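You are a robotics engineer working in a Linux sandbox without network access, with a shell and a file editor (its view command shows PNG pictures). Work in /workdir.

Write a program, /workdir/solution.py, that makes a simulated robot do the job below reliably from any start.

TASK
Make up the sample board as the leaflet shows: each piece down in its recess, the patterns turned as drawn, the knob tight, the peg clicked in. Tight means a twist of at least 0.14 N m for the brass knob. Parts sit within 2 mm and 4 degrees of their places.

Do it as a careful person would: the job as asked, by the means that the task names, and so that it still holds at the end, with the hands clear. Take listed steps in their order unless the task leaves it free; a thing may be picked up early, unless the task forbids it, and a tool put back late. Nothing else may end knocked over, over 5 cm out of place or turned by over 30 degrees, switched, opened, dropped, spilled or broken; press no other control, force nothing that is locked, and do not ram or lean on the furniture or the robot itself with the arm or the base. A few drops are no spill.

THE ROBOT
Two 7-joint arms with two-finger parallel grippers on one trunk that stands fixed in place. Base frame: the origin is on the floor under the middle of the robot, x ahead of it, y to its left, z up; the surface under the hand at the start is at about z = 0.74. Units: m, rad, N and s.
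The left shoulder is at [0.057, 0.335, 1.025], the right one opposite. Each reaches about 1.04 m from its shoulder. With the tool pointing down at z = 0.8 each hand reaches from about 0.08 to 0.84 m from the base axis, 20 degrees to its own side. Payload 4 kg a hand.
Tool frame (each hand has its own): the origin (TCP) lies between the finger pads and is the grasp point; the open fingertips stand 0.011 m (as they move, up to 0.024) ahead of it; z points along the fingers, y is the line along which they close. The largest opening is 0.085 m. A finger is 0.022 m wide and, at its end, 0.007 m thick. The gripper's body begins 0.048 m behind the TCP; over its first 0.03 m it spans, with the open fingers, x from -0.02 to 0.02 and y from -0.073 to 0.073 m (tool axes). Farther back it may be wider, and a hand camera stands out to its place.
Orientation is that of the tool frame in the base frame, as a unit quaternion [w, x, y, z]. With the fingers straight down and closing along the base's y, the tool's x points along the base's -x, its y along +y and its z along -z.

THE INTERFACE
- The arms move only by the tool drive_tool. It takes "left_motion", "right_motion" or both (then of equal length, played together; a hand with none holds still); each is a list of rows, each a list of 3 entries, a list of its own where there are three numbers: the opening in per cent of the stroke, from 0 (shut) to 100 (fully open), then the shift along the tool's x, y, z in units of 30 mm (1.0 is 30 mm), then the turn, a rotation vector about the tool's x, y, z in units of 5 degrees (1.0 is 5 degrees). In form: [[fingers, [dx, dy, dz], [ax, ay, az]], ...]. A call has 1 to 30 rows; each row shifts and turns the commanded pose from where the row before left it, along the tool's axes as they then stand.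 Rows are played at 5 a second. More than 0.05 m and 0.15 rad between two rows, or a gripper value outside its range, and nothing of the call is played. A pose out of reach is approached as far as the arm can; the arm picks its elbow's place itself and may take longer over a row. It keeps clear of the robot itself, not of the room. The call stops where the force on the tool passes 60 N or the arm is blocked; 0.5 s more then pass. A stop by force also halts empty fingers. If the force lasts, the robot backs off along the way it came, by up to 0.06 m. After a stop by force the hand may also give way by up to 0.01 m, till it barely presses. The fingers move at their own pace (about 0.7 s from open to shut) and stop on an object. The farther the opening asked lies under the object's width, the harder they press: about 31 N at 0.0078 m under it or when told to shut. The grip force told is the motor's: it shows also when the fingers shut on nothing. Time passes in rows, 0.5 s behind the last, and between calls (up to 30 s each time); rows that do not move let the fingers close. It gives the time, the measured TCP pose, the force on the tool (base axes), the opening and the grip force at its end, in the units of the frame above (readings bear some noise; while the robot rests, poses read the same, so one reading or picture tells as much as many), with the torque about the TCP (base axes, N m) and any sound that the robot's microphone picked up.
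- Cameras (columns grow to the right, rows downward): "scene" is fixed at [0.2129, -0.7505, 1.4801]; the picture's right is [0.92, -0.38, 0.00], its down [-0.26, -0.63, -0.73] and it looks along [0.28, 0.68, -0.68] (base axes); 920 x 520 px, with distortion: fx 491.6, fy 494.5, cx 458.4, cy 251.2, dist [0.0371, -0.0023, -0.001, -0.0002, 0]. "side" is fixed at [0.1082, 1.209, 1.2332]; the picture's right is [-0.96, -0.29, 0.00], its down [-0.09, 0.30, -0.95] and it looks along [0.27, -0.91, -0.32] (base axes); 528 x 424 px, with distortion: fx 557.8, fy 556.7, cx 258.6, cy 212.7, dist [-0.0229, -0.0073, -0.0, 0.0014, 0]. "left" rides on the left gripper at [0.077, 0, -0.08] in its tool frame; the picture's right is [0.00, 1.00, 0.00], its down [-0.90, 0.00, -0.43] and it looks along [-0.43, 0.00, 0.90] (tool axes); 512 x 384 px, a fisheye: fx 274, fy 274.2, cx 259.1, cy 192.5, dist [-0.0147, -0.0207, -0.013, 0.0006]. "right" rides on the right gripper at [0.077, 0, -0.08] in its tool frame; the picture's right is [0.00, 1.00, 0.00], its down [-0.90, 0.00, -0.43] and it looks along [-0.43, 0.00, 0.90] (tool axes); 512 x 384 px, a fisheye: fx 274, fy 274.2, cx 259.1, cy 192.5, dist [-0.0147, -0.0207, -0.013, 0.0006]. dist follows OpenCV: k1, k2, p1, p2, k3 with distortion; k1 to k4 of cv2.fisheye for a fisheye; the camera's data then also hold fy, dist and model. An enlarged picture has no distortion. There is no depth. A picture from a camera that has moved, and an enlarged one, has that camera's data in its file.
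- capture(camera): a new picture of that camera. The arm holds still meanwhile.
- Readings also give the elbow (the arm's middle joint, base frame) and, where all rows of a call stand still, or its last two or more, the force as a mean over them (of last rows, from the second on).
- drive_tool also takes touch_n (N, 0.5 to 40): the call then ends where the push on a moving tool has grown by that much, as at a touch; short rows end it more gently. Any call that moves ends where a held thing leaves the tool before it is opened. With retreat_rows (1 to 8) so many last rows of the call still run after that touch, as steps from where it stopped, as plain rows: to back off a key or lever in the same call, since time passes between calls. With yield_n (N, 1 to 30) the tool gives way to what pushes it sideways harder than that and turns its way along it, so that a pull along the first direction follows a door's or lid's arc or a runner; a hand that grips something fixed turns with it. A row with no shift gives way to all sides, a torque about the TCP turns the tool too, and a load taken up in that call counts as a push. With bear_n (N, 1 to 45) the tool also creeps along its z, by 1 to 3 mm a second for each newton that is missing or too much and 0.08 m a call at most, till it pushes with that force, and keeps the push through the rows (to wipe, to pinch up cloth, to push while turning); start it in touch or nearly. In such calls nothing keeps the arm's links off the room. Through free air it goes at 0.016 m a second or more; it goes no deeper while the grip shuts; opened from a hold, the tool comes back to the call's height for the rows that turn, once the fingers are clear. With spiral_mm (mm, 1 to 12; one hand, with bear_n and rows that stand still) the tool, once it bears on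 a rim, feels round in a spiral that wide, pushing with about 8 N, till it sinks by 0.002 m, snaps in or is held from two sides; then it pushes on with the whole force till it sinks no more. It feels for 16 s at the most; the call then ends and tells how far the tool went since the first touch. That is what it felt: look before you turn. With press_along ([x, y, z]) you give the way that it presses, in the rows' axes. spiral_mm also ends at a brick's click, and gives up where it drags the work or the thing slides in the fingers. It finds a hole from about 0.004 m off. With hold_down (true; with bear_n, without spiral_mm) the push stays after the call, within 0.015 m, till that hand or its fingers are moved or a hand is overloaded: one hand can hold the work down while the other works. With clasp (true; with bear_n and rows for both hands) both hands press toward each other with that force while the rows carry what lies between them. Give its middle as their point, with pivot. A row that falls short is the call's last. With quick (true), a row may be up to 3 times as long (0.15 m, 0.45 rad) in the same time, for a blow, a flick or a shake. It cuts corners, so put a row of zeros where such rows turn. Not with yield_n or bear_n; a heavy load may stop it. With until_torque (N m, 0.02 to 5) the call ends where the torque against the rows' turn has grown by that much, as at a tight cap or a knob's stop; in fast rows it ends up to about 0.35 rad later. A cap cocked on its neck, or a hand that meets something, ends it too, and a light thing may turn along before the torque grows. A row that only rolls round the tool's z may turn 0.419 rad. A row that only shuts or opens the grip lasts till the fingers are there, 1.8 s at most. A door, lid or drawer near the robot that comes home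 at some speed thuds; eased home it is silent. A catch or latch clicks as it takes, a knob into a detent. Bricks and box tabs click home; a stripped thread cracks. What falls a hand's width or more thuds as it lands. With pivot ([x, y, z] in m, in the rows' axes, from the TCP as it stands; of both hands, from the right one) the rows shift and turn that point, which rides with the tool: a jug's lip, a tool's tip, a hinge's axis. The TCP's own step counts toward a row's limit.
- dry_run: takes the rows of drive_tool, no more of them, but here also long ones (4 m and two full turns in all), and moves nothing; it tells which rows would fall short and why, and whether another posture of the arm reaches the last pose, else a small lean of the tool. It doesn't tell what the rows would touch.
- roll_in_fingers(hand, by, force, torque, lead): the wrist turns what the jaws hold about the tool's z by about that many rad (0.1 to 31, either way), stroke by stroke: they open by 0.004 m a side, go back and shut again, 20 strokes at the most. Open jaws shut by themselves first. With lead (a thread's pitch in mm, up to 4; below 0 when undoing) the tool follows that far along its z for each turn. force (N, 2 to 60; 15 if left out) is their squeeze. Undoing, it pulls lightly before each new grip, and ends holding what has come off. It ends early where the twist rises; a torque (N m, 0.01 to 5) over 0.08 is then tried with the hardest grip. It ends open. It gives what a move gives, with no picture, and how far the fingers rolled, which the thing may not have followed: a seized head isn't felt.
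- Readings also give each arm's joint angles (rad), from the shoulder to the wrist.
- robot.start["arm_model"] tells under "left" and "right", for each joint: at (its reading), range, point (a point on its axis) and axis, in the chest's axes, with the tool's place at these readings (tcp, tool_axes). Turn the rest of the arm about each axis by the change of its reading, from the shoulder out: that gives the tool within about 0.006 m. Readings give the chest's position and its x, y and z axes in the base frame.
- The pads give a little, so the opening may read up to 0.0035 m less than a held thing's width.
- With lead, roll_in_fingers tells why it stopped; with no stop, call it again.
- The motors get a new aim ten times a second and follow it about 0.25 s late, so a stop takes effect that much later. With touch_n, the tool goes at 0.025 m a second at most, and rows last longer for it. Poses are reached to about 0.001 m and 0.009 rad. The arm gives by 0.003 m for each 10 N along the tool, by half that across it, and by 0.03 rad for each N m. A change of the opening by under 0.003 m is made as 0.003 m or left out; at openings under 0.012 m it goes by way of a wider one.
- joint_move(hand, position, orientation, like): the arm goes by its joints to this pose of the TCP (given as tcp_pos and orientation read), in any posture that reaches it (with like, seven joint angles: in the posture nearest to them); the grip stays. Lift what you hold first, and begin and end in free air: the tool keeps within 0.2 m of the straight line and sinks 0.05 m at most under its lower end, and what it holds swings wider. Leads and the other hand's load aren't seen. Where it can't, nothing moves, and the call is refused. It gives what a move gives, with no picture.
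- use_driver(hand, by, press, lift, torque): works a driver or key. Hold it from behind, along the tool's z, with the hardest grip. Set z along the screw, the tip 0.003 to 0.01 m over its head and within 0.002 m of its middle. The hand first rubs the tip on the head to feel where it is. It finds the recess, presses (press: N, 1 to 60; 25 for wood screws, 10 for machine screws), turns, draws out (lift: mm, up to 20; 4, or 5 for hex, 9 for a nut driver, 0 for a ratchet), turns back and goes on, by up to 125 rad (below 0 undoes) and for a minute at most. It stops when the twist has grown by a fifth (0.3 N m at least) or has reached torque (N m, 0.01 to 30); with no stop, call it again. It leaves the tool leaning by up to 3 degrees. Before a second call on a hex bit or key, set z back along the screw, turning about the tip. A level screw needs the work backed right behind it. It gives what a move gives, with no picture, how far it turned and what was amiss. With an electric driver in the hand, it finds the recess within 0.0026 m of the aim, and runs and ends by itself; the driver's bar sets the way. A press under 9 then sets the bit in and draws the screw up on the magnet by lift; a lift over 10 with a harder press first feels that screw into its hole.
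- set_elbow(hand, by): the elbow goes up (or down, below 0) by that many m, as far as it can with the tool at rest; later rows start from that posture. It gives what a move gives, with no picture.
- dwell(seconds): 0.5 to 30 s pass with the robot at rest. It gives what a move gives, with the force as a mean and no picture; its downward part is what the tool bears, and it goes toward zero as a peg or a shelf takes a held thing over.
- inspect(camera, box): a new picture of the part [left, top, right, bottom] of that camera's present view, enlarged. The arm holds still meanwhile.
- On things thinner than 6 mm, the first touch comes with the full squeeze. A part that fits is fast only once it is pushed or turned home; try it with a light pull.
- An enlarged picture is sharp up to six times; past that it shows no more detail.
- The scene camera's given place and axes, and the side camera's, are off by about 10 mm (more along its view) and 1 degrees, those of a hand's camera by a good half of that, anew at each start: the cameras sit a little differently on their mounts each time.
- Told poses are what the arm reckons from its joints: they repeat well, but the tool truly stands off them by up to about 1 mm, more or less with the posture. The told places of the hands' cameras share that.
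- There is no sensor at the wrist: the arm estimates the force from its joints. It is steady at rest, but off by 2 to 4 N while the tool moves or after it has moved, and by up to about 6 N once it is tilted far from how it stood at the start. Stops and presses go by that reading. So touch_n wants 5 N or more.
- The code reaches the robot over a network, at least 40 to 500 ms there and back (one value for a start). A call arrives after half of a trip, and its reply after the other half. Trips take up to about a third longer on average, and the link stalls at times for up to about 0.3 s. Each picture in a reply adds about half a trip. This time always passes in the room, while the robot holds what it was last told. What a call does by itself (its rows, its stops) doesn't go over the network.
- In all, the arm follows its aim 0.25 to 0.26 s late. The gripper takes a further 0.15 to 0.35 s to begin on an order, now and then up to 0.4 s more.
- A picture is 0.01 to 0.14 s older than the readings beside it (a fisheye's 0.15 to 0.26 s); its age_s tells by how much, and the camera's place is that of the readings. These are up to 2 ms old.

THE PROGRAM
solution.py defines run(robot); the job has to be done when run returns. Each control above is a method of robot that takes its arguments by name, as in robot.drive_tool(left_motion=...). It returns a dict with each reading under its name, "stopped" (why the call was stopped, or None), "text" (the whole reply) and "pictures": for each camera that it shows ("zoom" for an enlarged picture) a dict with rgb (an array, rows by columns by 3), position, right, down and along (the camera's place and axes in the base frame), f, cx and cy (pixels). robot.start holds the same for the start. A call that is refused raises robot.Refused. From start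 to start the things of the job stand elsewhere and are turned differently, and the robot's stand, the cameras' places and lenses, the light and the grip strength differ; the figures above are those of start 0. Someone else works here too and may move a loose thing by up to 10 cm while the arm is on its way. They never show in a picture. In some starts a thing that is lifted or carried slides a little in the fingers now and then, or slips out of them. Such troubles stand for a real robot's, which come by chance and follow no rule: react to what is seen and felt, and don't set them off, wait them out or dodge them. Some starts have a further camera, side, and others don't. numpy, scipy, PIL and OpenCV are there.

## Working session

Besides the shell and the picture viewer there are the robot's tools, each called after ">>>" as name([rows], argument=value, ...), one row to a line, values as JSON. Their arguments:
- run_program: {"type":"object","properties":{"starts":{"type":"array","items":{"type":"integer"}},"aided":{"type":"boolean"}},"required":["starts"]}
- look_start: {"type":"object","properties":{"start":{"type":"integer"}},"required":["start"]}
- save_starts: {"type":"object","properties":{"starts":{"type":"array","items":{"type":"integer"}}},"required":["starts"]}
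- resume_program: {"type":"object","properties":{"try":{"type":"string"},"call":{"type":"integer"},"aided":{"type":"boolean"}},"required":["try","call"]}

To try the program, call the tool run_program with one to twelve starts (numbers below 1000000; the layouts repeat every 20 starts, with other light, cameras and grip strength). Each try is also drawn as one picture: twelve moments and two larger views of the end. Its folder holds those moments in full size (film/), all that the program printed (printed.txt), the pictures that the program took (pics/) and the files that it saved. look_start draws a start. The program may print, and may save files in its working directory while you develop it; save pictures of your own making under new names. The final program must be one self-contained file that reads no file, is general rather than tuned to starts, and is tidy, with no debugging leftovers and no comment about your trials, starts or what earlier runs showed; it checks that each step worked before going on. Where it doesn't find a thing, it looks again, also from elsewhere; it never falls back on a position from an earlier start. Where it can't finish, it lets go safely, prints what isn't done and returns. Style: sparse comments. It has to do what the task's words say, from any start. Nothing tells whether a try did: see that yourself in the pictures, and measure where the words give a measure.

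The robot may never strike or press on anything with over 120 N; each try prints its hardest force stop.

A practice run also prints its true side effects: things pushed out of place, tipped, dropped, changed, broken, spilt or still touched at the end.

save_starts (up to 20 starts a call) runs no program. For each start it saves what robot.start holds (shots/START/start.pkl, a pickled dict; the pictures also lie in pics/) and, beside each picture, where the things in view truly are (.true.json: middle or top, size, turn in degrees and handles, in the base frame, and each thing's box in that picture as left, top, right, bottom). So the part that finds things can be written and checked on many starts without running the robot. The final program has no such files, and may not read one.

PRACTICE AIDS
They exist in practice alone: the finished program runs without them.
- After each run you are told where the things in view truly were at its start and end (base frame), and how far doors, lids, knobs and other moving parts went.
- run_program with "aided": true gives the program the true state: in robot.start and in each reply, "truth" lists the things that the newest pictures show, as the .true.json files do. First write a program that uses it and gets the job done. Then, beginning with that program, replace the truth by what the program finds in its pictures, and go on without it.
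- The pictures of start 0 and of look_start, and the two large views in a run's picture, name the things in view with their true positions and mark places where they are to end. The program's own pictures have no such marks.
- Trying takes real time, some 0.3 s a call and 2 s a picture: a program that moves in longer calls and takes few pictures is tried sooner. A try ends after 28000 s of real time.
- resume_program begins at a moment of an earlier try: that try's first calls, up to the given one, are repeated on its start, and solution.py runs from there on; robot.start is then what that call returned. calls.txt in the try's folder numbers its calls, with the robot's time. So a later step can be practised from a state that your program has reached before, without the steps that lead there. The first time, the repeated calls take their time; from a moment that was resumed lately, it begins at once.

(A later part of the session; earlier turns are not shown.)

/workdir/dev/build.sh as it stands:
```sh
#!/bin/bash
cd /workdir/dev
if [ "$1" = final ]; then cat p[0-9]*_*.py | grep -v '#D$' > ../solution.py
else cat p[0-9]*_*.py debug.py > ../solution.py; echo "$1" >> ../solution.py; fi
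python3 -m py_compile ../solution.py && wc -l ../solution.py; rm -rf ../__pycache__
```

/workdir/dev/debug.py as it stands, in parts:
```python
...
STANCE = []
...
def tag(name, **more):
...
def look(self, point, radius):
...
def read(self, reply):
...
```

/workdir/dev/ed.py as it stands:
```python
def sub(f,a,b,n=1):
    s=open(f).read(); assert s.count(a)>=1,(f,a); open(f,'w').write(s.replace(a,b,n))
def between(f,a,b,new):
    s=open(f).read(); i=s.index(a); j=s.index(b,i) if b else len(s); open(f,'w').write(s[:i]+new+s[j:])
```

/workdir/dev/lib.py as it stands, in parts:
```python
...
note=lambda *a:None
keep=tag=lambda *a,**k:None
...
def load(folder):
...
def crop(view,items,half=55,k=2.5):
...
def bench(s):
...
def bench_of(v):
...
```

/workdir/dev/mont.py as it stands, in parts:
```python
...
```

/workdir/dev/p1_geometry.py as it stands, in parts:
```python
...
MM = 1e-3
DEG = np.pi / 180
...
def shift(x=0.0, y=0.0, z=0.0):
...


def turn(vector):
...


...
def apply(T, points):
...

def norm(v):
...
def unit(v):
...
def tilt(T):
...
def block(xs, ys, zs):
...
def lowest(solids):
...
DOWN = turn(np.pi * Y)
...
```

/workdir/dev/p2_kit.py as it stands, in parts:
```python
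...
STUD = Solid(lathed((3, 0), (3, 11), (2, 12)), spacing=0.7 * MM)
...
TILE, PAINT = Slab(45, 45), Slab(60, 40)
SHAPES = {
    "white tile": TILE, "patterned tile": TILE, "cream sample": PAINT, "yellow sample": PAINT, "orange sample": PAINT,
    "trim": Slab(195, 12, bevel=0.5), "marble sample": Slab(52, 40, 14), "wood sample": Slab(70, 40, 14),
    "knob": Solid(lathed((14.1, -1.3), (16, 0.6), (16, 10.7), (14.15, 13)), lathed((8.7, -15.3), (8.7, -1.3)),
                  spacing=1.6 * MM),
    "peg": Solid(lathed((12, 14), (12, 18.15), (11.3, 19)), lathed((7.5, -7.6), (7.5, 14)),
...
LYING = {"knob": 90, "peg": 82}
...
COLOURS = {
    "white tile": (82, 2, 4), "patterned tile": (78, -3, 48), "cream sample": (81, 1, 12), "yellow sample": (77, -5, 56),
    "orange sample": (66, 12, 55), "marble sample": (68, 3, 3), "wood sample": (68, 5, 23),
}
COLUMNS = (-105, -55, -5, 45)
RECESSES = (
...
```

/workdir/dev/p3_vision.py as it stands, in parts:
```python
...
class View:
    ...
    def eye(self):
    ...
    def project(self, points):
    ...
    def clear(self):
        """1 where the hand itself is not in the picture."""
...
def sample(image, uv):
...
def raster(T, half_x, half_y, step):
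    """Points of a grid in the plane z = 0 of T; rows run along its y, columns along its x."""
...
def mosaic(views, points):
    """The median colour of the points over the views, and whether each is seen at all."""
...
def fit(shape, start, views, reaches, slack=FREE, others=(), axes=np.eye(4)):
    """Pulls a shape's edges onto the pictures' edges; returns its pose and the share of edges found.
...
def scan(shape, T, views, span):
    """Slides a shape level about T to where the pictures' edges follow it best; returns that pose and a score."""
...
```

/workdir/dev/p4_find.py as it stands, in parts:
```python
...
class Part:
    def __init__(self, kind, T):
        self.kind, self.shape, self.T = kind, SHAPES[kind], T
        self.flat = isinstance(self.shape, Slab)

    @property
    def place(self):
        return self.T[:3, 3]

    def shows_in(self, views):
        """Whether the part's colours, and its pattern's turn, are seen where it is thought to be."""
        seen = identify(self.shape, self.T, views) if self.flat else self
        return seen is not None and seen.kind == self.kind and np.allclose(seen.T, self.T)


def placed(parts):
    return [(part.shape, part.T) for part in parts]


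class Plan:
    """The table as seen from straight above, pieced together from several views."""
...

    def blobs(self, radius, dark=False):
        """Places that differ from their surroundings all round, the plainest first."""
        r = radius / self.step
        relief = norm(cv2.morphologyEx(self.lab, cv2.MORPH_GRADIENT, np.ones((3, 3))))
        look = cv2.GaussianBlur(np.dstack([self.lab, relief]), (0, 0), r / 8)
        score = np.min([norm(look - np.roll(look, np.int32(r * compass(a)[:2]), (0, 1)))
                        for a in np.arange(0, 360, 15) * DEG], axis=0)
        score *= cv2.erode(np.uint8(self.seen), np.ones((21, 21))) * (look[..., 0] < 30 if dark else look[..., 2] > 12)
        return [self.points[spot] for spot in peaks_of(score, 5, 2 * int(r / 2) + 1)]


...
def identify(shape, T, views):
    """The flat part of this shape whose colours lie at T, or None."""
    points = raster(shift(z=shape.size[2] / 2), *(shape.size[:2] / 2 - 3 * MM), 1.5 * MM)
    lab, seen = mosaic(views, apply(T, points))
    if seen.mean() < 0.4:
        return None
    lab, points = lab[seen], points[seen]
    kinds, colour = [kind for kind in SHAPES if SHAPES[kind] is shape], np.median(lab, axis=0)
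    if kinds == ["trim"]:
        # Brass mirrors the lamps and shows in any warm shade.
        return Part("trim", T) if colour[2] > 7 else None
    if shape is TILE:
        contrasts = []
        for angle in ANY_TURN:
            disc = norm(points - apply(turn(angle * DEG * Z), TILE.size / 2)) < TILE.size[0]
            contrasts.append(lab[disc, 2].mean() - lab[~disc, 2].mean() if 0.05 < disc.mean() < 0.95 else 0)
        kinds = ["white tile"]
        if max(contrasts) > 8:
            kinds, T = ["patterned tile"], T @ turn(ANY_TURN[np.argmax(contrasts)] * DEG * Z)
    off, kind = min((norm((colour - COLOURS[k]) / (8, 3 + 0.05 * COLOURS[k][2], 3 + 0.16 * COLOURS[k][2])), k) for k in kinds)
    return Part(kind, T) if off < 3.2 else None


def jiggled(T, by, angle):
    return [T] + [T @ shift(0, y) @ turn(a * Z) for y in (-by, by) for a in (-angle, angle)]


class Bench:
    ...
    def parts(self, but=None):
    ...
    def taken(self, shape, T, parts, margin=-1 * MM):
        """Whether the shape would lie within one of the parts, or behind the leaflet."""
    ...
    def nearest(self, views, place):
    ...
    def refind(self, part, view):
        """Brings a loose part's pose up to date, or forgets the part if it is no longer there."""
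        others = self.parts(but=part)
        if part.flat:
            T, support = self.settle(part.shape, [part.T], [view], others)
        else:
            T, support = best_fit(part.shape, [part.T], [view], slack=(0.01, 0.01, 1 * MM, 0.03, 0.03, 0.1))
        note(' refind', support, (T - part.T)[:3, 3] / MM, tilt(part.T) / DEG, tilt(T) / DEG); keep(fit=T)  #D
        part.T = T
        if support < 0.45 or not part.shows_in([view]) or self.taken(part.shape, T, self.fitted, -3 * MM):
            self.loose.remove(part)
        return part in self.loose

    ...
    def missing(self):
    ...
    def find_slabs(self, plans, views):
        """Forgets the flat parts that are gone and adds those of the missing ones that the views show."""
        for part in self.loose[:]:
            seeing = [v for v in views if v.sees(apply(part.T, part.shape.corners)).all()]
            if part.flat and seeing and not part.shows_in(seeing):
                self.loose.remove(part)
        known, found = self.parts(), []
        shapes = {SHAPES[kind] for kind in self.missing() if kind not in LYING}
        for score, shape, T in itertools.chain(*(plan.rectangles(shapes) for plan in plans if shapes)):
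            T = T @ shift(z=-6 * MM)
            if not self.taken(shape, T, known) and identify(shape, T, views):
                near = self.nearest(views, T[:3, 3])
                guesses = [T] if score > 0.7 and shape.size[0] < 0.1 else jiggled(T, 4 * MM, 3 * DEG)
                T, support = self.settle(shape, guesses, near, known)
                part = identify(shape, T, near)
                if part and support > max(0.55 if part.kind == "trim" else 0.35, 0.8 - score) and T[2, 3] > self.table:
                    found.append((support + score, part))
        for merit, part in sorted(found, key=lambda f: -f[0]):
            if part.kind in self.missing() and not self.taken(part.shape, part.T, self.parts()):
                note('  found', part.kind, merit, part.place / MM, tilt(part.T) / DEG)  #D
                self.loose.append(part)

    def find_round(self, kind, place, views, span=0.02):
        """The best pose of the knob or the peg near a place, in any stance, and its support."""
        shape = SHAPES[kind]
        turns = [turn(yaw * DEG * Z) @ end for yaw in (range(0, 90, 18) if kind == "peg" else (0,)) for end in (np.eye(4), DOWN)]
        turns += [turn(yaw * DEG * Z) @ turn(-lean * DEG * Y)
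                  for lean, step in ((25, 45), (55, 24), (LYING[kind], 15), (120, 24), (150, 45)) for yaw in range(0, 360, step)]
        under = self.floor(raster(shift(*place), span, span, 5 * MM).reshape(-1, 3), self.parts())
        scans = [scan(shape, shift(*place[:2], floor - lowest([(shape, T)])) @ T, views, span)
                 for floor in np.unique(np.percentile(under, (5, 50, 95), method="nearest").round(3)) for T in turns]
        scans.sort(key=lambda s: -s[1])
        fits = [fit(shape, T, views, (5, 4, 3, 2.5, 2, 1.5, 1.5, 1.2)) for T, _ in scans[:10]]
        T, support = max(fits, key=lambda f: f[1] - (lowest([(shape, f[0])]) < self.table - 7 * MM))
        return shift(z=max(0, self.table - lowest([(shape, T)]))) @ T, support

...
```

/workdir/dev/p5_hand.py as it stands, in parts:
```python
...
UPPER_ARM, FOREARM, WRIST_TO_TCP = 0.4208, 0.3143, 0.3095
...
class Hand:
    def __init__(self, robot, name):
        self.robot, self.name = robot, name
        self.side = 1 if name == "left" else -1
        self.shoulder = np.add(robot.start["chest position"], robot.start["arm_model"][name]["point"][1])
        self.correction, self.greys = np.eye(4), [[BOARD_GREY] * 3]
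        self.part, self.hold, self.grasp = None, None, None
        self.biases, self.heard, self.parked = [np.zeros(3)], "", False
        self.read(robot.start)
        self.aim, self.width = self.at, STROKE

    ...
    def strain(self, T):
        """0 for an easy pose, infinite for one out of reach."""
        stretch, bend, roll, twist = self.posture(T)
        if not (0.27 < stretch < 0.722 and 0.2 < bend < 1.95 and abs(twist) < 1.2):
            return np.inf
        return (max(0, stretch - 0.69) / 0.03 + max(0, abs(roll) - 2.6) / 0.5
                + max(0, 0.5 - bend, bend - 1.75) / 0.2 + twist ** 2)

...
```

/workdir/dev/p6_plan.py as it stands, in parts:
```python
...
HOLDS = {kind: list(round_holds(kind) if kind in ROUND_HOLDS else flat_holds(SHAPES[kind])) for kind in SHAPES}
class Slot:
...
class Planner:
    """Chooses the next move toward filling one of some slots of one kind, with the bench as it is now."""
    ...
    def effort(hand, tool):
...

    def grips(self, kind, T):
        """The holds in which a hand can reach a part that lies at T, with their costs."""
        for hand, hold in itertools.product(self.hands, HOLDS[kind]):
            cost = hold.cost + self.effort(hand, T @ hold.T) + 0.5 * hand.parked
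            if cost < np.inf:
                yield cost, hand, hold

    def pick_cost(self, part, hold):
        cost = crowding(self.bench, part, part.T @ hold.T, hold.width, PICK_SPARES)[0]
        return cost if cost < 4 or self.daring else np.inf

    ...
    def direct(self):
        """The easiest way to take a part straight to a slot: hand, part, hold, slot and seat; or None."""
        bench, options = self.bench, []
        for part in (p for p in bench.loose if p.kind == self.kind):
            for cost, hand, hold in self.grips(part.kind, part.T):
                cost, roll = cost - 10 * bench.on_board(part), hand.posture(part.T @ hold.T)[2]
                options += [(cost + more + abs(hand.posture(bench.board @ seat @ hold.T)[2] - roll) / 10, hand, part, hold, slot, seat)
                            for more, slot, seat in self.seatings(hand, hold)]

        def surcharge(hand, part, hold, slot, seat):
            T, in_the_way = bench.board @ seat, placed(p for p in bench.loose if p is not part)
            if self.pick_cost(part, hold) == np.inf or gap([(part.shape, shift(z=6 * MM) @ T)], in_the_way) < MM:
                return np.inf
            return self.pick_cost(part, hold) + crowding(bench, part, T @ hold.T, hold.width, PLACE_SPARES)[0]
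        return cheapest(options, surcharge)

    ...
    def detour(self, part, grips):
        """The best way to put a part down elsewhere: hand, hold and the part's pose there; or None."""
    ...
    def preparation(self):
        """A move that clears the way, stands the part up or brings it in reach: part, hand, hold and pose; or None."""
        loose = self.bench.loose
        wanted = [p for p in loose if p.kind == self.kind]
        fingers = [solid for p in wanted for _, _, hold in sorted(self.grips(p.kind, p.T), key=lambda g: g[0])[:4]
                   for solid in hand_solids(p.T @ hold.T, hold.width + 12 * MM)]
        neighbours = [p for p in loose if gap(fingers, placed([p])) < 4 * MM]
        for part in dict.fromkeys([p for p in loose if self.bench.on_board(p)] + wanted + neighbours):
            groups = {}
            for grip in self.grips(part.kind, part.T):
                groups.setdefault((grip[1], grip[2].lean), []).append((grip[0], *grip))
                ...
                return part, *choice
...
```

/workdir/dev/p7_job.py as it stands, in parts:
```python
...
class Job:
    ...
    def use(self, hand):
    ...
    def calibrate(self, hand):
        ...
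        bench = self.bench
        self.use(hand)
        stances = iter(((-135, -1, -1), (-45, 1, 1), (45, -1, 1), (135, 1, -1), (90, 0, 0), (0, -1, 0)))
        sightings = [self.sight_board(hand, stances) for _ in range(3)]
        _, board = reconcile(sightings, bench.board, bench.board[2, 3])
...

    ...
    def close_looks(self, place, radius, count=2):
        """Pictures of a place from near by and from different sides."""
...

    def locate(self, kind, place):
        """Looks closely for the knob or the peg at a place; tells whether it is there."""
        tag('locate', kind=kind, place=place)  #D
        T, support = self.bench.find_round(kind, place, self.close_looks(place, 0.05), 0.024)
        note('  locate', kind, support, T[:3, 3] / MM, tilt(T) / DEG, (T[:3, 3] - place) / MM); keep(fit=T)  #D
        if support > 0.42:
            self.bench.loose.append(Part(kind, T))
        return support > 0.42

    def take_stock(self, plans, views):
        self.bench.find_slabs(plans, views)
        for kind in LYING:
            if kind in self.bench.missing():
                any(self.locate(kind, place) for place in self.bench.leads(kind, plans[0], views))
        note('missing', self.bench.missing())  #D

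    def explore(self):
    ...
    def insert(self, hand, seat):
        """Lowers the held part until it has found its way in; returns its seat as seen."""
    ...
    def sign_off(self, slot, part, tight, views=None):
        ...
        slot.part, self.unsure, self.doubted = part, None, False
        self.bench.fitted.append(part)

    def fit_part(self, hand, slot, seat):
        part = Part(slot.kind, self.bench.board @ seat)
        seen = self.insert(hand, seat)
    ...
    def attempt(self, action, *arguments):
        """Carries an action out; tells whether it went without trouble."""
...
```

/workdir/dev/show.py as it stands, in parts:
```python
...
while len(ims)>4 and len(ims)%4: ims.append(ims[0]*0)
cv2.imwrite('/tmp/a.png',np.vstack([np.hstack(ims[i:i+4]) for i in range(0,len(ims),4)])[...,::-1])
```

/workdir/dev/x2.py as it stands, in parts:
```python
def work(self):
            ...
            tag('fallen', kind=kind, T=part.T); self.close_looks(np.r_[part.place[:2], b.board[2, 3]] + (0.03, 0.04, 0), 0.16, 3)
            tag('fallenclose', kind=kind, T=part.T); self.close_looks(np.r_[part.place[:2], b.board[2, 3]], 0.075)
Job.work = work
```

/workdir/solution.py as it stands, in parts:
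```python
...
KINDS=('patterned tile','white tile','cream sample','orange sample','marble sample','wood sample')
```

```bash
cd /workdir/dev && export OMP_NUM_THREADS=1 OPENBLAS_NUM_THREADS=1; for s in 0 4 7; do awk '$1>=105' ../runs/014_start$s/notes.txt | grep -v -E "found|leads|locate|refind" | cut -c1-170; echo; done; cat > t45.py <<'E'
exec(open('lib.py').read())
ims=[]
for d in sorted(glob.glob('../runs/014_*')):
    V,_=load(d)
    for v in V:
        if v.e['tag']=='fallenclose':
            im=cv2.resize(crop(v,[(STUD,v.e['T'])],half=100,k=1),(200,200));cv2.putText(im,v.e['kind'][:7],(4,14),0,.5,(255,0,255));ims.append(im)
while len(ims)%6: ims.append(ims[0]*0)
cv2.imwrite('/tmp/a.png',np.vstack([np.hstack(ims[i:i+6]) for i in range(0,len(ims),6)])[...,::-1])
E
python3 t45.py
```

```text
  108 missing []
  112 PICK right patterned tile [ 580.1 -201.2  755.9] lean 45 2.50
  121  grip False 44.90 [-1.6  3.6 -0.4] [ 0.5 -0.  -0.1] 0.00
  121 SET DOWN patterned tile [ 513.6 -402.2  772.4] 90.00
  126  held 0.89 [ 0.6  0.1 -0.7] [ 0.   0.8 -0.1]
  130  touch [ 0.2  0.1 -0.5]
  148 PICK right white tile [ 365.6 -323.8  756.6] lean 45 2.50
  158  grip False 44.90 [ 1.7 -1.4  0. ] [ 0.  -0.2  0. ] 0.00
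  158 SET DOWN white tile [ 392.6 -283.3  772.4] 90.00
  163  held 0.88 [ 2.7 -0.1 -2.7] [ 0.   0.1 -0.1]
  167  touch [ 0.3  0.  -0.5]
  187 PICK left white tile [ 392.6 -283.3  772.4] lean -135 2.50
  194   short left [-0.8 31.5  9.5] [-0.3  1.7 -3.5] None [ 1.1  1.1 -0.7  1.3  1.4  1.4  0.9] [  59.2  101.7 -104.5   93. ]
  194 TROUBLE the left hand was held up on its way
  200   short left [-2.2  2.5 -6.2] [-0.7  0.4 -0.1] None [-0.3  0.2  0.5  1.8 -0.1  1.2  1. ] [ 46.4 115.  -89.   -1.4]
  201 PICK right cream sample [ 494.6 -213.5  756.3] lean -45 2.50
  204 TROUBLE the cream sample needs another hold
  208 PICK left orange sample [484.7 437.  756.9] lean 45 2.50
  217  grip False 60.00 [ 2.9 -0.7  3. ] [ 0.1  0.5 -0.4] 0.00
  217 SET DOWN orange sample [481.4 396.  769.9] 90.00
  222  held 0.95 [ 0.  -0.2  0.4] [-0.  -0.9  0.1]
  225  touch [ 0.2  0.3 -0.1]

  109 missing []
  113 PICK right patterned tile [ 517.  -276.8  756.5] lean 45 2.50
  123  grip False 44.90 [-1.1 -1.6  2.2] [ 0.3 -0.1  0.3] 0.00
  123 SET DOWN patterned tile [ 537.4 -276.3  771.2] 90.00
  128  held 0.85 [-2.9 -0.1  3.8] [-0.  -0.   0.1]
  133  touch [ 0.1 -0.4  0.4]
  155 PICK left white tile [417.2 437.6 756. ] lean 45 2.50
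  165  grip False 44.90 [-0.5 -1.7  0.7] [0.3 0.1 0.3] 0.00
  165 SET DOWN white tile [484.1 271.  771.2] 90.00
  170  held 0.90 [-0.8  0.1  1. ] [ 0.  0. -0.]
  174  touch [-0.1  0.1  0.3]
  193 PICK left orange sample [571.9 437.6 756.1] lean -45 2.50
  204  grip False 39.90 [-2.4 -1.6  1.3] [-0.3 -0.5  0.3] 0.00
  204 SET DOWN orange sample [565.5 430.3 778.7] 90.00
  209  held 0.95 [ 0.  -0.  -0.6] [ 0.   0.7 -0.1]
  214  touch [ 0.5 -0.1  1.8]
  233 PICK left orange sample [565.5 430.3 778.7] lean 135 2.50
  238 again 0.80
  243  grip False 39.90 [-1.5  0.1  0.3] [ 0.5 -0.2 -0.2] 0.00
  243 SET DOWN orange sample [565.5 430.3 754.8] 180.00
  248  held 0.92 [ 0.3 -0.2 -0.7] [-0.   0.3 -0. ]
  252  touch [ 0.2 -0.1  0.6]
  275 PICK right marble sample [ 628.9 -276.8  756.7] lean 45 2.50
  286  grip False 39.90 [-1.2 -1.   2.1] [-0.   0.6  0.5] 0.00
  286 SET DOWN marble sample [ 617.4 -277.   774.7] 90.00
  291  held 0.95 [ 0.  -0.   0.3] [-0.  -0.6  0. ]
  295  touch [0.2 0.3 0.3]
  315 PICK right marble sample [ 617.4 -277.   774.7] lean -135 2.50
  320 again 0.79
  325  grip False 39.90 [ 0.1 -1.5  1.2] [-0.2  0.4 -0.1] 0.00
  325 SET DOWN marble sample [ 617.4 -277.   755.8] 180.00
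  327 TROUBLE the marble sample slipped out of the fingers
  327 PICK right wood sample [ 380.1 -422.3  751.3] lean -45 2.50
  338  grip False 70.00 [-0.7 -0.1  3.8] [-0.   0.6 -0.4] 0.00
  338 SET DOWN wood sample [ 617.4 -277.   768.7] 90.00
  343  held 0.87 [-1.7 -0.2  2.2] [-0.   1.2  0. ]
  346  touch [-0.3 -0.5 15.1]

  111 missing []
  115 PICK right patterned tile [ 520.5 -393.8  755.9] lean 45 2.50
  125  grip False 44.90 [ 0.3 -0.9  0.6] [ 0.3 -0.3  0.4] 0.00
  125 SET DOWN patterned tile [ 485.9 -410.7  771.4] 90.00
  130  held 0.87 [ 0.7 -0.1 -1. ] [ 0.  -0.8 -0.1]
  134  touch [ 0.4 -0.4  0.9]
  153 PICK right white tile [ 509.3 -302.9  756.1] lean -45 2.50
  157 TROUBLE the white tile needs another hold
  157 PICK right cream sample [ 680.1 -403.3  754.4] lean 45 2.50
  166  grip False 60.50 [-0.5  0.7  2. ] [ 0.1 -1.   1.3] 0.00
  166 SET DOWN cream sample [ 525.9 -370.7  768.9] 90.00
  171  held 0.87 [ 1.1  0.  -0.9] [-0.   1.8 -0. ]
  175  touch [ 0.1 -0.3  0.9]
  194 PICK right orange sample [568.  392.5 753. ] lean 45 3.50
  205  grip False 60.10 [-0.1  0.5 -0.4] [ 0.2  0.2 -0.5] 0.00
  205 SET DOWN orange sample [566.8 291.  768.9] 90.00
  210  held 0.94 [ 0.6  0.1 -0.6] [-0.  -1.9  0.2]
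  214  touch [0.1 0.4 0.7]
  241 PICK right marble sample [ 576.6 -282.   756.2] lean 45 2.50
  252  grip False 40.20 [-0.9 -1.8  1.1] [ 0.7 -0.5 -0.2] 0.00
  252 SET DOWN marble sample [ 605.9 -330.7  774.9] 90.00
  256  held 0.92 [ 0.6 -0.  -0.3] [ 0.  -1.1 -0. ]
  261  touch [0.8 0.2 0.7]
  280 PICK right marble sample [ 605.9 -330.7  774.9] lean -135 3.50
  285 again 0.84
  290  grip False 40.20 [ 0.8  0.7 -0.6] [-0.1  0.2  0.1] 0.00
  290 SET DOWN marble sample [ 605.9 -330.7  756. ] 180.00
  295  held 0.84 [-0.2  0.1 -0.1] [-0.   0.   0.1]
  300  touch [-0.5 -0.1  0.1]
  318 PICK right wood sample [ 601.4 -425.   756.4] lean 45 2.50
  329  grip False 40.20 [-1.1 -1.3  0.5] [-0.1 -0.4 -0.5] 0.00
  329 SET DOWN wood sample [ 605.9 -450.7  783.9] 90.00
  334  held 0.90 [-0.1 -0.1  0.3] [ 0.   0.  -0.2]
  338  touch [ 0.1 -0.2  0.5]
  356 PICK right wood sample [ 605.9 -450.7  783.9] lean 135 2.50
  361 again 0.87
  366  grip False 40.20 [1.  0.  0.3] [ 0.6 -0.3 -0.6] 0.00
  366 SET DOWN wood sample [ 605.9 -450.7  756. ] 180.00
  372  held 0.88 [ 0.3  0.  -0.9] [-0.   0.2  0. ]
  376  touch [0.3 0.1 0.8]
```

View /tmp/a.png

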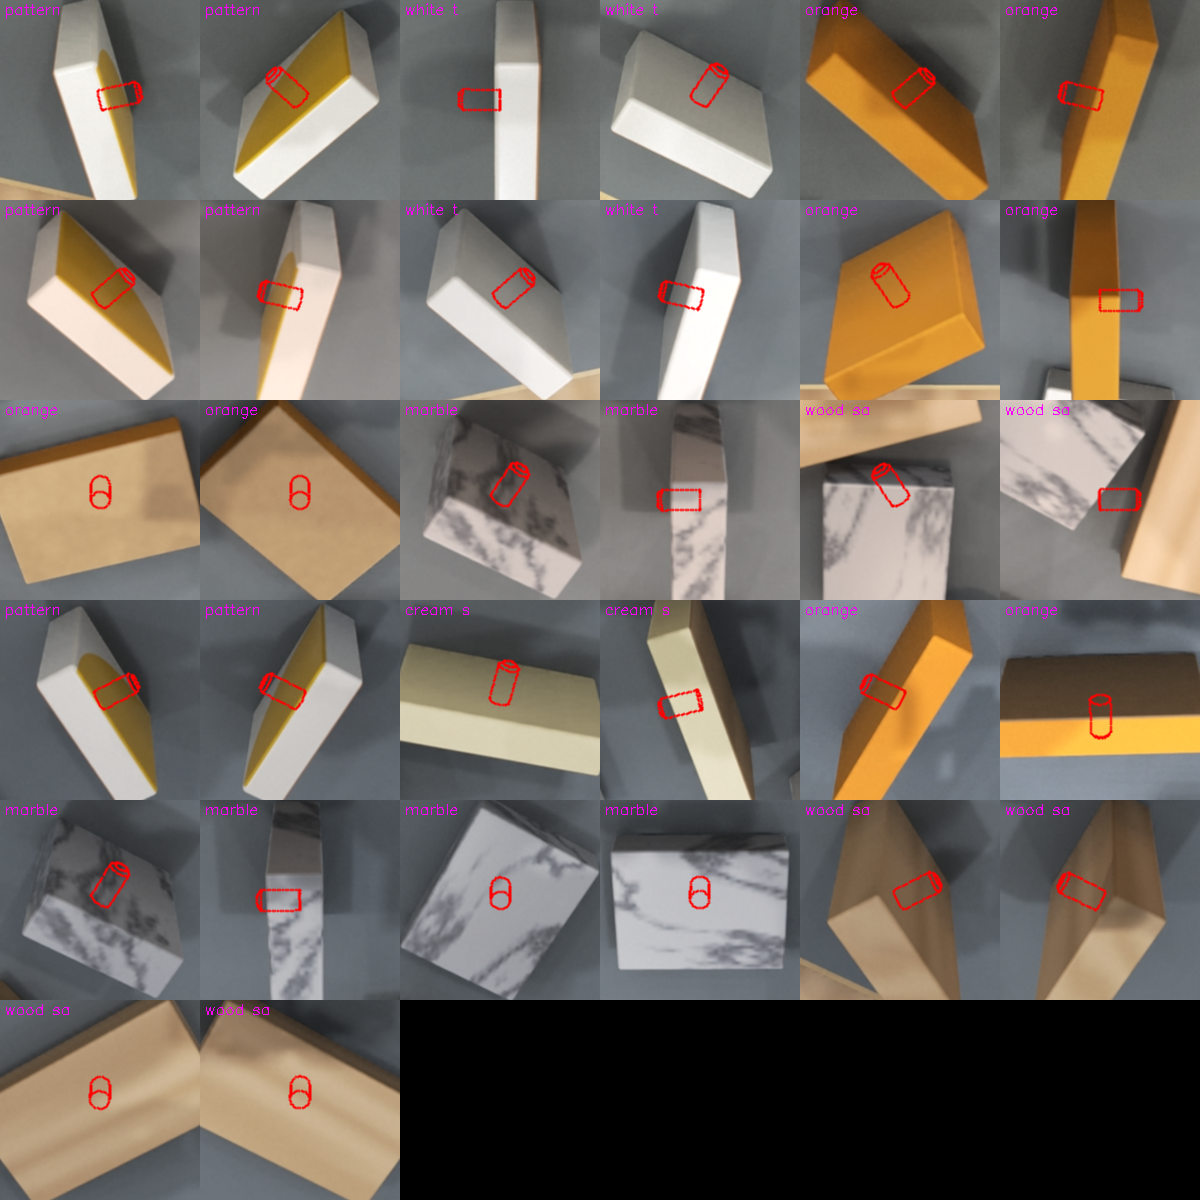

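```bash
cd /workdir/dev && cat > /tmp/e.py <<'E'
import sys;sys.path.insert(0,'/workdir/dev')
from ed import *
f='p4_find.py'
between(f,"    def shows_in","def placed",'''    @property
    def face_up(self):
        return self.flat and tilt(self.T) < 50 * DEG

    def shows_in(self, views):
        """Whether the part's colours, and its pattern's turn, are seen where it is thought to be."""
        seen = identify(self.shape, self.T, views) if self.face_up else self
        return seen is not None and seen.kind == self.kind and np.allclose(seen.T, self.T)


''')
between(f,"    off, kind = min((norm((colour","def jiggled",'''    samples = [(kind, COLOURS[kind]) for kind in kinds] + [("", BACKS[shape])] * (shape in BACKS) if shape in BACKS else [(kind, COLOURS[kind]) for kind in kinds]
''')
between(f,"    samples = [(kind, COLOURS[kind])","def jiggled",'''    faces = [(kind, COLOURS[kind]) for kind in kinds] + ([("", BACKS[shape])] if shape in BACKS else [])
    off, kind = min((norm((colour - lab) / (8, 3 + 0.05 * lab[2], 3 + 0.16 * lab[2])), kind) for kind, lab in faces)
    return Part(kind, T) if kind and off < 3.2 else None


def identify_fallen(kind, T, views):
    """The flat part at T, with its front told from its back by their tints; None if it is too dark to be one."""
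    def tint(lab):
        return np.divide(lab[1:], lab[0] + 16)

    shape, vote = SHAPES[kind], 0
    upper = np.abs(T[2, :3]).argmax()
    top = block(*[(-3, 3)] * 3) + np.eye(3)[upper] * np.sign(T[2, upper]) * shape.size / 2
    if np.median(mosaic(views, apply(T, top))[0][:, 0]) < 47:
        return None
    for view in views if shape in BACKS else ():
        side = unit(view.eye - T[:3, 3]) @ T[:3, 2]
        face = raster(T @ shift(z=np.sign(side) * shape.size[2] / 2), *(shape.size[:2] / 2 - 6 * MM), 2 * MM)
        seen = tint(np.median(sample(view.lab(), view.project(face)), axis=(0, 1)))
        vote += side ** 3 * (norm(seen - tint(BACKS[shape])) - norm(seen - tint(COLOURS[kind])))
    part = Part(kind, T @ DOWN if (vote or T[2, 2]) < 0 else T)
    return identify(shape, part.T, views) if part.face_up else part


def stances(kind):
    """The turns in which a part may have come to rest."""
    if kind in LYING:
        leans, spins = ((25, 45), (55, 24), (LYING[kind], 15), (120, 24), (150, 45)), (0,)
        level = [turn(yaw * DEG * Z) @ end for yaw in range(0, 90, 18 if kind == "peg" else 90) for end in (np.eye(4), DOWN)]
    else:
        leans, spins = ((25, 20), (50, 15), (70, 15), (90, 14)), (0,) if SHAPES[kind] is TILE else (0, 90)
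        level = [turn(yaw * DEG * Z) for yaw in range(0, 180, 8)]
    return level + [turn(yaw * DEG * Z) @ turn(-lean * DEG * Y) @ turn(spin * DEG * Z)
                    for lean, step in leans for yaw in range(0, 360, step) for spin in spins]


''')
sub(f,'''        if part.flat:
            T, support = self.settle''','''        if part.face_up:
            T, support = self.settle''')
sub(f,"if part.flat and seeing and not","if seeing and not")
between(f,"    def find_round","",'''    def find_in_any_stance(self, kind, place, views, span=0.02):
        """The best pose of a part near a place, however it has come to rest, and its support."""
        shape = SHAPES[kind]
        under = self.floor(raster(shift(*place), span, span, 5 * MM).reshape(-1, 3), self.parts())
        floors = np.unique(np.percentile(under, (5, 50, 95), method="nearest").round(3))
        scans = [scan(shape, shift(*place[:2], floor - lowest([(shape, T)])) @ T, views, span)
                 for floor in floors for T in stances(kind)]
        scans.sort(key=lambda s: -s[1])
        fits = [fit(shape, T, views, (5, 4, 3, 2.5, 2, 1.5, 1.5, 1.2)) for T, _ in scans[:10]]
        T, support = max(fits, key=lambda f: f[1] - (lowest([(shape, f[0])]) < self.table - 7 * MM))
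        return shift(z=max(0, self.table - lowest([(shape, T)]))) @ T, support

    def leads(self, kind, plans, views):
        """Where the knob, the peg or a fallen part may be, the likeliest place first."""
        if kind in LYING:
            lab = plans[0].lab
            places = plans[0].blobs(0.032, lambda lab: lab[..., 0] < 30 if kind == "peg" else lab[..., 2] > 12)
            places.sort(key=lambda p: self.taken(STUD, shift(*p), self.fitted, 3 * MM) or p[0] < self.board[0, 3] - 0.2)
        places = [p for p in places if not self.taken(STUD, shift(*p), self.loose, 10 * MM)]
        fits = [self.find_in_any_stance(kind, place, self.nearest(views, place)) for place in places[:6]]
        fits = sorted(((T, support - 0.04 * rank) for rank, (T, support) in enumerate(fits)), key=lambda f: -f[1])
        note('  leads', kind, [(T[:3, 3] / MM, round(tilt(T) / DEG), round(float(s), 2)) for T, s in fits])  #D
        return [T[:3, 3] for T, _ in fits[:3]]
''')
sub(f,'''    def blobs(self, radius, dark=False):
        """Places that differ from their surroundings all round, the plainest first."""''','''    def blobs(self, radius, likely):
        """Places of a likely colour that differ from their surroundings all round, the plainest first."""''')
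sub(f,"(look[..., 0] < 30 if dark else look[..., 2] > 12)","likely(look)")
sub('p2_kit.py',"COLUMNS = ","BACKS = {TILE: (55, 22, 28), PAINT: (68, 6, 30)}\nCOLUMNS = ")
E
python3 /tmp/e.py
cat > t46.py <<'E'
exec(open('lib.py').read())
def cases():
    for d in sorted(glob.glob('../runs/014_*')):
        V,_=load(d)
        for i,v in enumerate(V):
            if v.e['tag']=='fallen' and V[i-1].e['tag']!='fallen':
                b=bench_of(v);p=b.loose.pop();yield d[-6:],b,p,V[i:i+3],V[i+3:i+5],np.r_[p.place[:2]+(.03,.04),b.board[2,3]]
    V,_=load('../runs/013_start33');V=[v for v in V if v.e['tag']=='near' and 490<v.e['time']<502];b=bench_of(V[0])
    yield '33',b,Part('patterned tile',shift(.555,-.132,.762)@turn(96*DEG*Z)@turn(-90*DEG*Y)),V,V,np.r_[V[0].e['place'][:2],b.board[2,3]]
if __name__=='__main__' and len(sys.argv)==1:
  for n,b,p,W,C,at in cases():
    out=[]
    for h in (0,.015):
        plan=Plan(W,shift(*at)@shift(z=h),.22,.22)
        L=[q for q in plan.blobs(.045,lambda l:1) if not b.taken(STUD,shift(*q[:2],b.board[2,3]),b.parts(),.01)]
        k=[i for i,q in enumerate(L) if np.abs(q-p.place)[:2].max()<.022]
        out.append((k[:1],len(L)))
    t=time.time();T,s=b.find_in_any_stance(p.kind,p.place+(.012,-.01,0),W);t=time.time()-t
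    T2,s2=b.find_in_any_stance(p.kind,T[:3,3],C,.024);q=identify_fallen(p.kind,T2,C)
    print(n,p.kind[:6],round(tilt(p.T)/DEG),out,'wide %.2f %.0f t%.1f'%(s,norm(T[:3,3]-p.place)/MM,t),'close %.2f %.0f'%(s2,norm(T2[:3,3]-p.place)/MM),q and round(q.T[:3,2]@p.T[:3,2],2), np.median(mosaic(C,apply(T2,block(*[(-3,3)]*3)))[0],0).round() if tilt(p.T)>3 or n=='33' else '')
E
export OMP_NUM_THREADS=1 OPENBLAS_NUM_THREADS=1; python3 t46.py
```

```text
start0 patter 90 [([0], 9), ([0], 11)] wide 0.86 3 t0.5 close 0.82 3 1.0 
start0 white  90 [([4], 24), ([4], 26)] wide 0.80 6 t0.5 close 0.79 5 1.0 
start0 orange 90 [([0], 5), ([0], 5)] wide 0.83 3 t0.6 close 0.82 2 1.0 
start4 patter 90 [([1], 15), ([0], 10)] wide 0.75 1 t0.5 close 0.73 1 1.0 
start4 white  90 [([5], 18), ([0], 18)] wide 0.70 1 t0.4 close 0.72 1 1.0 
start4 orange 90 [([0], 6), ([0], 8)] wide 0.82 1 t0.6 close 0.87 2 1.0 
start4 orange 180 [([0], 7), ([0], 8)] wide 0.89 1 t0.6 close 0.89 1 1.0 [56.  9. 26.]
start4 marble 90 [([1], 13), ([1], 14)] wide 0.56 1 t0.7 close 0.62 1 1.0 
start4 wood s 90 [([], 11), ([], 15)] wide 0.83 38 t0.7 close 0.86 38 0.0 
start7 patter 90 [([0], 20), ([0], 16)] wide 0.83 1 t0.4 close 0.75 1 1.0 
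start7 cream  90 [([0], 14), ([0], 12)] wide 0.86 2 t0.7 close 0.89 2 -1.0 
start7 orange 90 [([0], 8), ([0], 6)] wide 0.89 1 t0.7 close 0.89 1 1.0 
start7 marble 90 [([1], 10), ([0], 14)] wide 0.61 1 t0.6 close 0.63 1 -1.0 
start7 marble 180 [([2], 12), ([0], 12)] wide 0.70 1 t0.6 close 0.74 1 -1.0 [74.  2.  6.]
start7 wood s 90 [([0], 11), ([0], 10)] wide 0.78 1 t0.7 close 0.71 1 -1.0 
start7 wood s 180 [([0], 7), ([0], 6)] wide 0.81 0 t0.7 close 0.87 1 -1.0 [72.  8. 29.]
33 patter 90 [([0], 11), ([1], 11)] wide 0.78 1 t0.7 close 0.78 1 1.0 [42. 12. 18.]
```

```bash
cd /workdir/dev && cat > /tmp/e.py <<'E'
import sys;sys.path.insert(0,'/workdir/dev')
from ed import *
f='p4_find.py'
between(f,"    def find_in_any_stance","",'''    def find_in_any_stance(self, kind, place, views, span=0.02):
        """The part near a place, however it has come to rest, and its support; or None and 0."""
        shape, known = SHAPES[kind], self.parts()
        under = self.floor(raster(shift(*place), span, span, 5 * MM).reshape(-1, 3), known)
        floors = np.unique(np.percentile(under, (5, 50, 95), method="nearest").round(3))
        scans = [scan(shape, shift(*place[:2], floor - lowest([(shape, T)])) @ T, views, span)
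                 for floor in floors for T in stances(kind)]
        starts = (T for T, _ in sorted(scans, key=lambda s: -s[1]) if not self.taken(shape, T, known, -3 * MM))
        fits = [fit(shape, T, views, (5, 4, 3, 2.5, 2, 1.5, 1.5, 1.2)) for T in itertools.islice(starts, 12)]
        for T, support in sorted(fits, key=lambda f: -f[1]):
            sunk = max(0, self.table - lowest([(shape, T)]))
            T = shift(z=sunk) @ T
            part = Part(kind, T) if kind in LYING else identify_fallen(kind, T, views)
            if part and part.kind == kind and sunk < 7 * MM and not self.taken(shape, T, known, -3 * MM):
                return part, support
        return None, 0.0

    def leads(self, kind, plan, views):
        """Where the knob, the peg or a fallen part may be, the likeliest place first."""
        tests = {"peg": lambda lab: lab[..., 0] < 30, "knob": lambda lab: lab[..., 2] > 12}
        places = plan.blobs(0.032 if kind in LYING else 0.045, tests.get(kind, lambda lab: lab[..., 0] > 20))
        places = [p for p in places if not self.taken(STUD, shift(*p), self.loose, 10 * MM)]
        places.sort(key=lambda p: self.taken(STUD, shift(*p), self.fitted, 3 * MM) or p[0] < self.board[0, 3] - 0.2)
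        fits = [self.find_in_any_stance(kind, place, self.nearest(views, place)) for place in places[:12]]
        fits = [(part, support - 0.04 * min(rank, 6)) for rank, (part, support) in enumerate(fits) if part]
        fits.sort(key=lambda f: -f[1])
        note('  leads', kind, [(p.place / MM, round(tilt(p.T) / DEG), round(float(s), 2)) for p, s in fits])  #D
        return [part.place for part, _ in fits[:3]]
''')
sub('p2_kit.py',"PAINT: (68, 6, 30)","PAINT: (61, 8, 28)")
sub('p2_kit.py',"TILE: (55, 22, 28)","TILE: (52, 20, 27)")
f='p7_job.py'
between(f,"    def locate","        note('missing'",'''    def locate(self, kind, place):
        """Looks closely for a part at a place, in any stance; tells whether it is there."""
        tag('locate', kind=kind, place=place)  #D
        radius, count, enough = (0.05, 2, 0.42) if kind in LYING else (0.075, 3, 0.5)
        part, support = self.bench.find_in_any_stance(kind, place, self.close_looks(place, radius, count), 0.024)
        if part: note('  locate', kind, support, part.place / MM, tilt(part.T) / DEG, (part.place - place) / MM); keep(fit=part.T)  #D
        if support > enough:
            self.bench.loose.append(part)
        return support > enough

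    def take_stock(self, plans, views):
        self.bench.find_slabs(plans, views)
        for kind in self.bench.missing()[::-1]:
            if kind != "trim":
                any(self.locate(kind, place) for place in self.bench.leads(kind, plans[0], views))
''')
sub(f,'''        self.use(hand)
        note('PICK',''','''        self.use(hand)
        hand.tried.append(hold)
        note('PICK',''')
sub(f,'''        self.bench.fitted.append(part)
''','''        self.bench.fitted.append(part)
        for hand in self.hands:
            hand.tried.clear()
''')
f='p5_hand.py'
sub(f,"self.part, self.hold, self.grasp = None, None, None","self.part, self.hold, self.grasp, self.tried = None, None, None, []")
sub(f,'''        return (max(0, stretch - 0.69) / 0.03 + max(0, abs(roll) - 2.6) / 0.5
''','''        across = -self.side * apply(T, -WRIST_TO_TCP * Z)[1]
        return (max(0, stretch - 0.69) / 0.03 + max(0, abs(roll) - 2.6) / 0.5 + max(0, across - 0.15) / 0.04
''')
f='p6_plan.py'
sub(f,"    def pick_cost(self",'''    def fresh_grips(self, part):
        """The same, with a surcharge on the hands and holds that have lately been tried."""
        return [(cost + 3 * hand.tried.count(hold) + 0.5 * len(hand.tried), hand, hold)
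                for cost, hand, hold in self.grips(part.kind, part.T)]

    def pick_cost(self''')
sub(f,'''            for cost, hand, hold in self.grips(part.kind, part.T):
                cost, roll''','''            for cost, hand, hold in self.fresh_grips(part):
                cost, roll''')
sub(f,"for grip in self.grips(part.kind, part.T):","for grip in self.fresh_grips(part):")
s=open(f).read().replace("self.grips(part.kind, part.T)","self.grips(part)").replace("self.grips(p.kind, p.T)","self.grips(p)");open(f,'w').write(s)
sub(f,'''    def grips(self, kind, T):
        """The holds in which a hand can reach a part that lies at T, with their costs."""
        for hand, hold in itertools.product(self.hands, HOLDS[kind]):
            cost = hold.cost + self.effort(hand, T @ hold.T)''','''    def grips(self, part):
        """The holds in which a hand can reach a part, with their costs."""
        for hand, hold in itertools.product(self.hands, HOLDS[part.kind]):
            cost = hold.cost + self.effort(hand, part.T @ hold.T)''')
E
python3 /tmp/e.py
cat > t47.py <<'E'
import sys;sys.argv=['','x']
exec(open('t46.py').read())
for n,b,p,W,C,at in cases():
    t=time.time();L=b.leads(p.kind,Plan(W,shift(*at),.22,.22),W);t=time.time()-t
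    q,s=b.find_in_any_stance(p.kind,p.place,C,.024)
    print(n,p.kind[:6],[round(norm(l-p.place)/MM) for l in L],'t%.0f'%t,'%.2f'%s,q and round(q.T[:3,2]@p.T[:3,2],2),[round(b.find_in_any_stance(p.kind,l,W)[1],2) for l in L])
E
export OMP_NUM_THREADS=1 OPENBLAS_NUM_THREADS=1; python3 t47.py; cat t30.py | head -40
```

```text
start0 patter [3, 238, 220] t4 0.82 1.0 [np.float64(0.85), np.float64(0.61), 0.0]
start0 white  [6, 191, 187] t4 0.79 1.0 [np.float64(0.8), np.float64(0.48), np.float64(0.26)]
start0 orange [3, 180, 233] t2 0.82 1.0 [np.float64(0.83), np.float64(0.33), np.float64(0.28)]
start4 patter [1, 271, 159] t4 0.73 1.0 [np.float64(0.75), np.float64(0.61), np.float64(0.35)]
start4 white  [200, 228, 1] t5 0.72 1.0 [np.float64(0.33), np.float64(0.52), np.float64(0.69)]
start4 orange [1, 193, 216] t2 0.87 1.0 [np.float64(0.82), np.float64(0.42), np.float64(0.37)]
start4 orange [1, 159, 194] t4 0.89 1.0 [np.float64(0.89), np.float64(0.36), np.float64(0.64)]
start4 marble [1, 248, 1] t8 0.62 1.0 [np.float64(0.56), np.float64(0.35), np.float64(0.56)]
start4 wood s [38, 232, 36] t7 0.53 -0.03 [np.float64(0.83), np.float64(0.66), np.float64(0.54)]
start7 patter [1, 195, 216] t5 0.75 1.0 [np.float64(0.83), np.float64(0.48), np.float64(0.44)]
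start7 cream  [252, 2, 147] t7 0.89 -1.0 [np.float64(0.53), np.float64(0.86), np.float64(0.13)]
start7 orange [1, 211, 147] t5 0.89 1.0 [np.float64(0.89), np.float64(0.47), np.float64(0.41)]
start7 marble [1, 255, 181] t6 0.63 -1.0 [np.float64(0.61), np.float64(0.46), np.float64(0.27)]
start7 marble [1, 182, 163] t7 0.74 -1.0 [np.float64(0.7), np.float64(0.37), 0.0]
start7 wood s [1, 209, 237] t7 0.71 -1.0 [np.float64(0.78), np.float64(0.38), np.float64(0.37)]
start7 wood s [0, 243, 209] t5 0.87 -1.0 [np.float64(0.81), np.float64(0.6), np.float64(0.42)]
33 patter [1, 76, 229] t6 0.78 1.0 [np.float64(0.78), np.float64(0.31), np.float64(0.46)]
exec(open('lib.py').read())
class R: pass
for s in map(int,sys.argv[1:]):
    b=bench(s); r=R(); r.start=pickle.load(open(f'/workdir/shots/{s}/start.pkl','rb'))
    job=Job(r); out=[]; t0=time.time()
    for step in job.steps:
        for kind,slots in itertools.groupby(step,key=lambda s:s.kind):
            slots=list(slots);n=0
            while (empty:=[q for q in slots if not q.part]) and n<5:
                P=Planner(b,job.hands,empty);t=time.time()
                if c:=P.direct():
                    hand,part,hold,slot,seat=c
                    pc=P.pick_cost(part,hold);st=max(hand.strain(part.T@hold.T),hand.strain(b.board@seat@hold.T))
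                    if pc>1.3 or st>1.2 or abs(hold.lean)>10: out.append('%s:%s l%d c%.1f s%.1f'%(kind,hand.name[0],hold.lean,pc,st))
                    b.loose.remove(part);part.T=b.board@seat;b.fitted.append(part);slot.part=part;n=0
                elif c:=P.preparation():
                    part,hand,hold,T=c;n+=1
                    out.append('[%s/%s %s l%d c%.1f t%d>%d %.0fs]'%(kind,part.kind,hand.name[0],hold.lean,P.pick_cost(part,hold),tilt(part.T)/DEG,round(tilt(T)/DEG),time.time()-t));part.T=T
                else: out.append('NO '+kind);break
                for h in job.hands: h.parked=h is not hand
    print(s,'%.0fs'%(time.time()-t0),'; '.join(out),flush=True)
```

```bash
cd /workdir/dev && cat > /tmp/e.py <<'E'
import sys;sys.path.insert(0,'/workdir/dev')
from ed import *
f='p4_find.py'
between(f,"        fits = [self.find_in_any_stance(kind, place, self.nearest","        fits.sort(key=lambda f: -f[1])\n        note('  leads",'''        fits = []
        for rank, place in enumerate(places[:12]):
            near = self.nearest(views, place)
            part, support = self.find_in_any_stance(kind, place, near)
            if part:
                fits.append((part, support - 0.04 * min(rank, 6) + 0.08 * min(len(near), 3)))
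''')
sub('p7_job.py',"(0.075, 3, 0.5)","(0.075, 3, 0.55)")
E
python3 /tmp/e.py
cat > x2.py <<'E'
def work(self):
    self.explore()
    b = self.bench
    for kind, stances in KINDS:
        part = [p for p in b.loose if p.kind == kind][0]
        for stance in stances:
            STANCE[:] = [stance]
            planner = Planner(b, self.hands, [Slot('peg', 0, 0, (0,))])
            if len(stances) > 1 and stance == 90:
                planner.outlook = lambda q: 0 if any(c < 6 and abs(h.lean) == 135 and abs((q.T @ h.T)[2, 1]) < 0.1 and planner.pick_cost(q, h) < 2 for c, _, h in planner.grips(q)) else 50
            want = 45 if stance == 90 else 135
            choice = None
            for part in ([p for p in b.loose if p.kind == kind] if stance == 90 else [part]):
                grips = [(c + 3 * planner.pick_cost(part, h), hand, h) for c, hand, h in planner.grips(part) if abs(h.lean) == want]
                grips = sorted([g for g in grips if g[0] < 30], key=lambda g: g[0])[:4]
                choice = planner.detour(part, grips)
                if choice: break
            if not choice:
                print('no plan', kind, stance); break
            hand, hold, T = choice
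            ok = self.attempt(self.pick, hand, part, hold) and self.attempt(self.set_down, hand, T)
            if not ok: break
            part = b.loose[-1]
        STANCE[:] = []
        if part in b.loose: b.loose.remove(part); self.unsure = part.place + (0.03, -0.03, 0)
        slot = next(s for step in self.steps for s in step if s.kind == kind and not s.part)
        others = [p for p in b.loose if p.kind == kind]
        _direct = Planner.fresh_grips
        Planner.fresh_grips = lambda pl, p: [] if p in others else _direct(pl, p)
        note('---- now fill', kind)
        for i in range(6):
            if not slot.part: self.attempt(self.advance, [slot], i)
        Planner.fresh_grips = _direct
        print(kind, bool(slot.part))
Job.work = work
E
./build.sh "$(cat x2.py; echo "KINDS=(('patterned tile',(90,180)),('white tile',(90,)),('cream sample',(90,180)),('orange sample',(90,)),('marble sample',(90,)),('white tile',(90,180)))")"
```

```text
1788 ../solution.py
```

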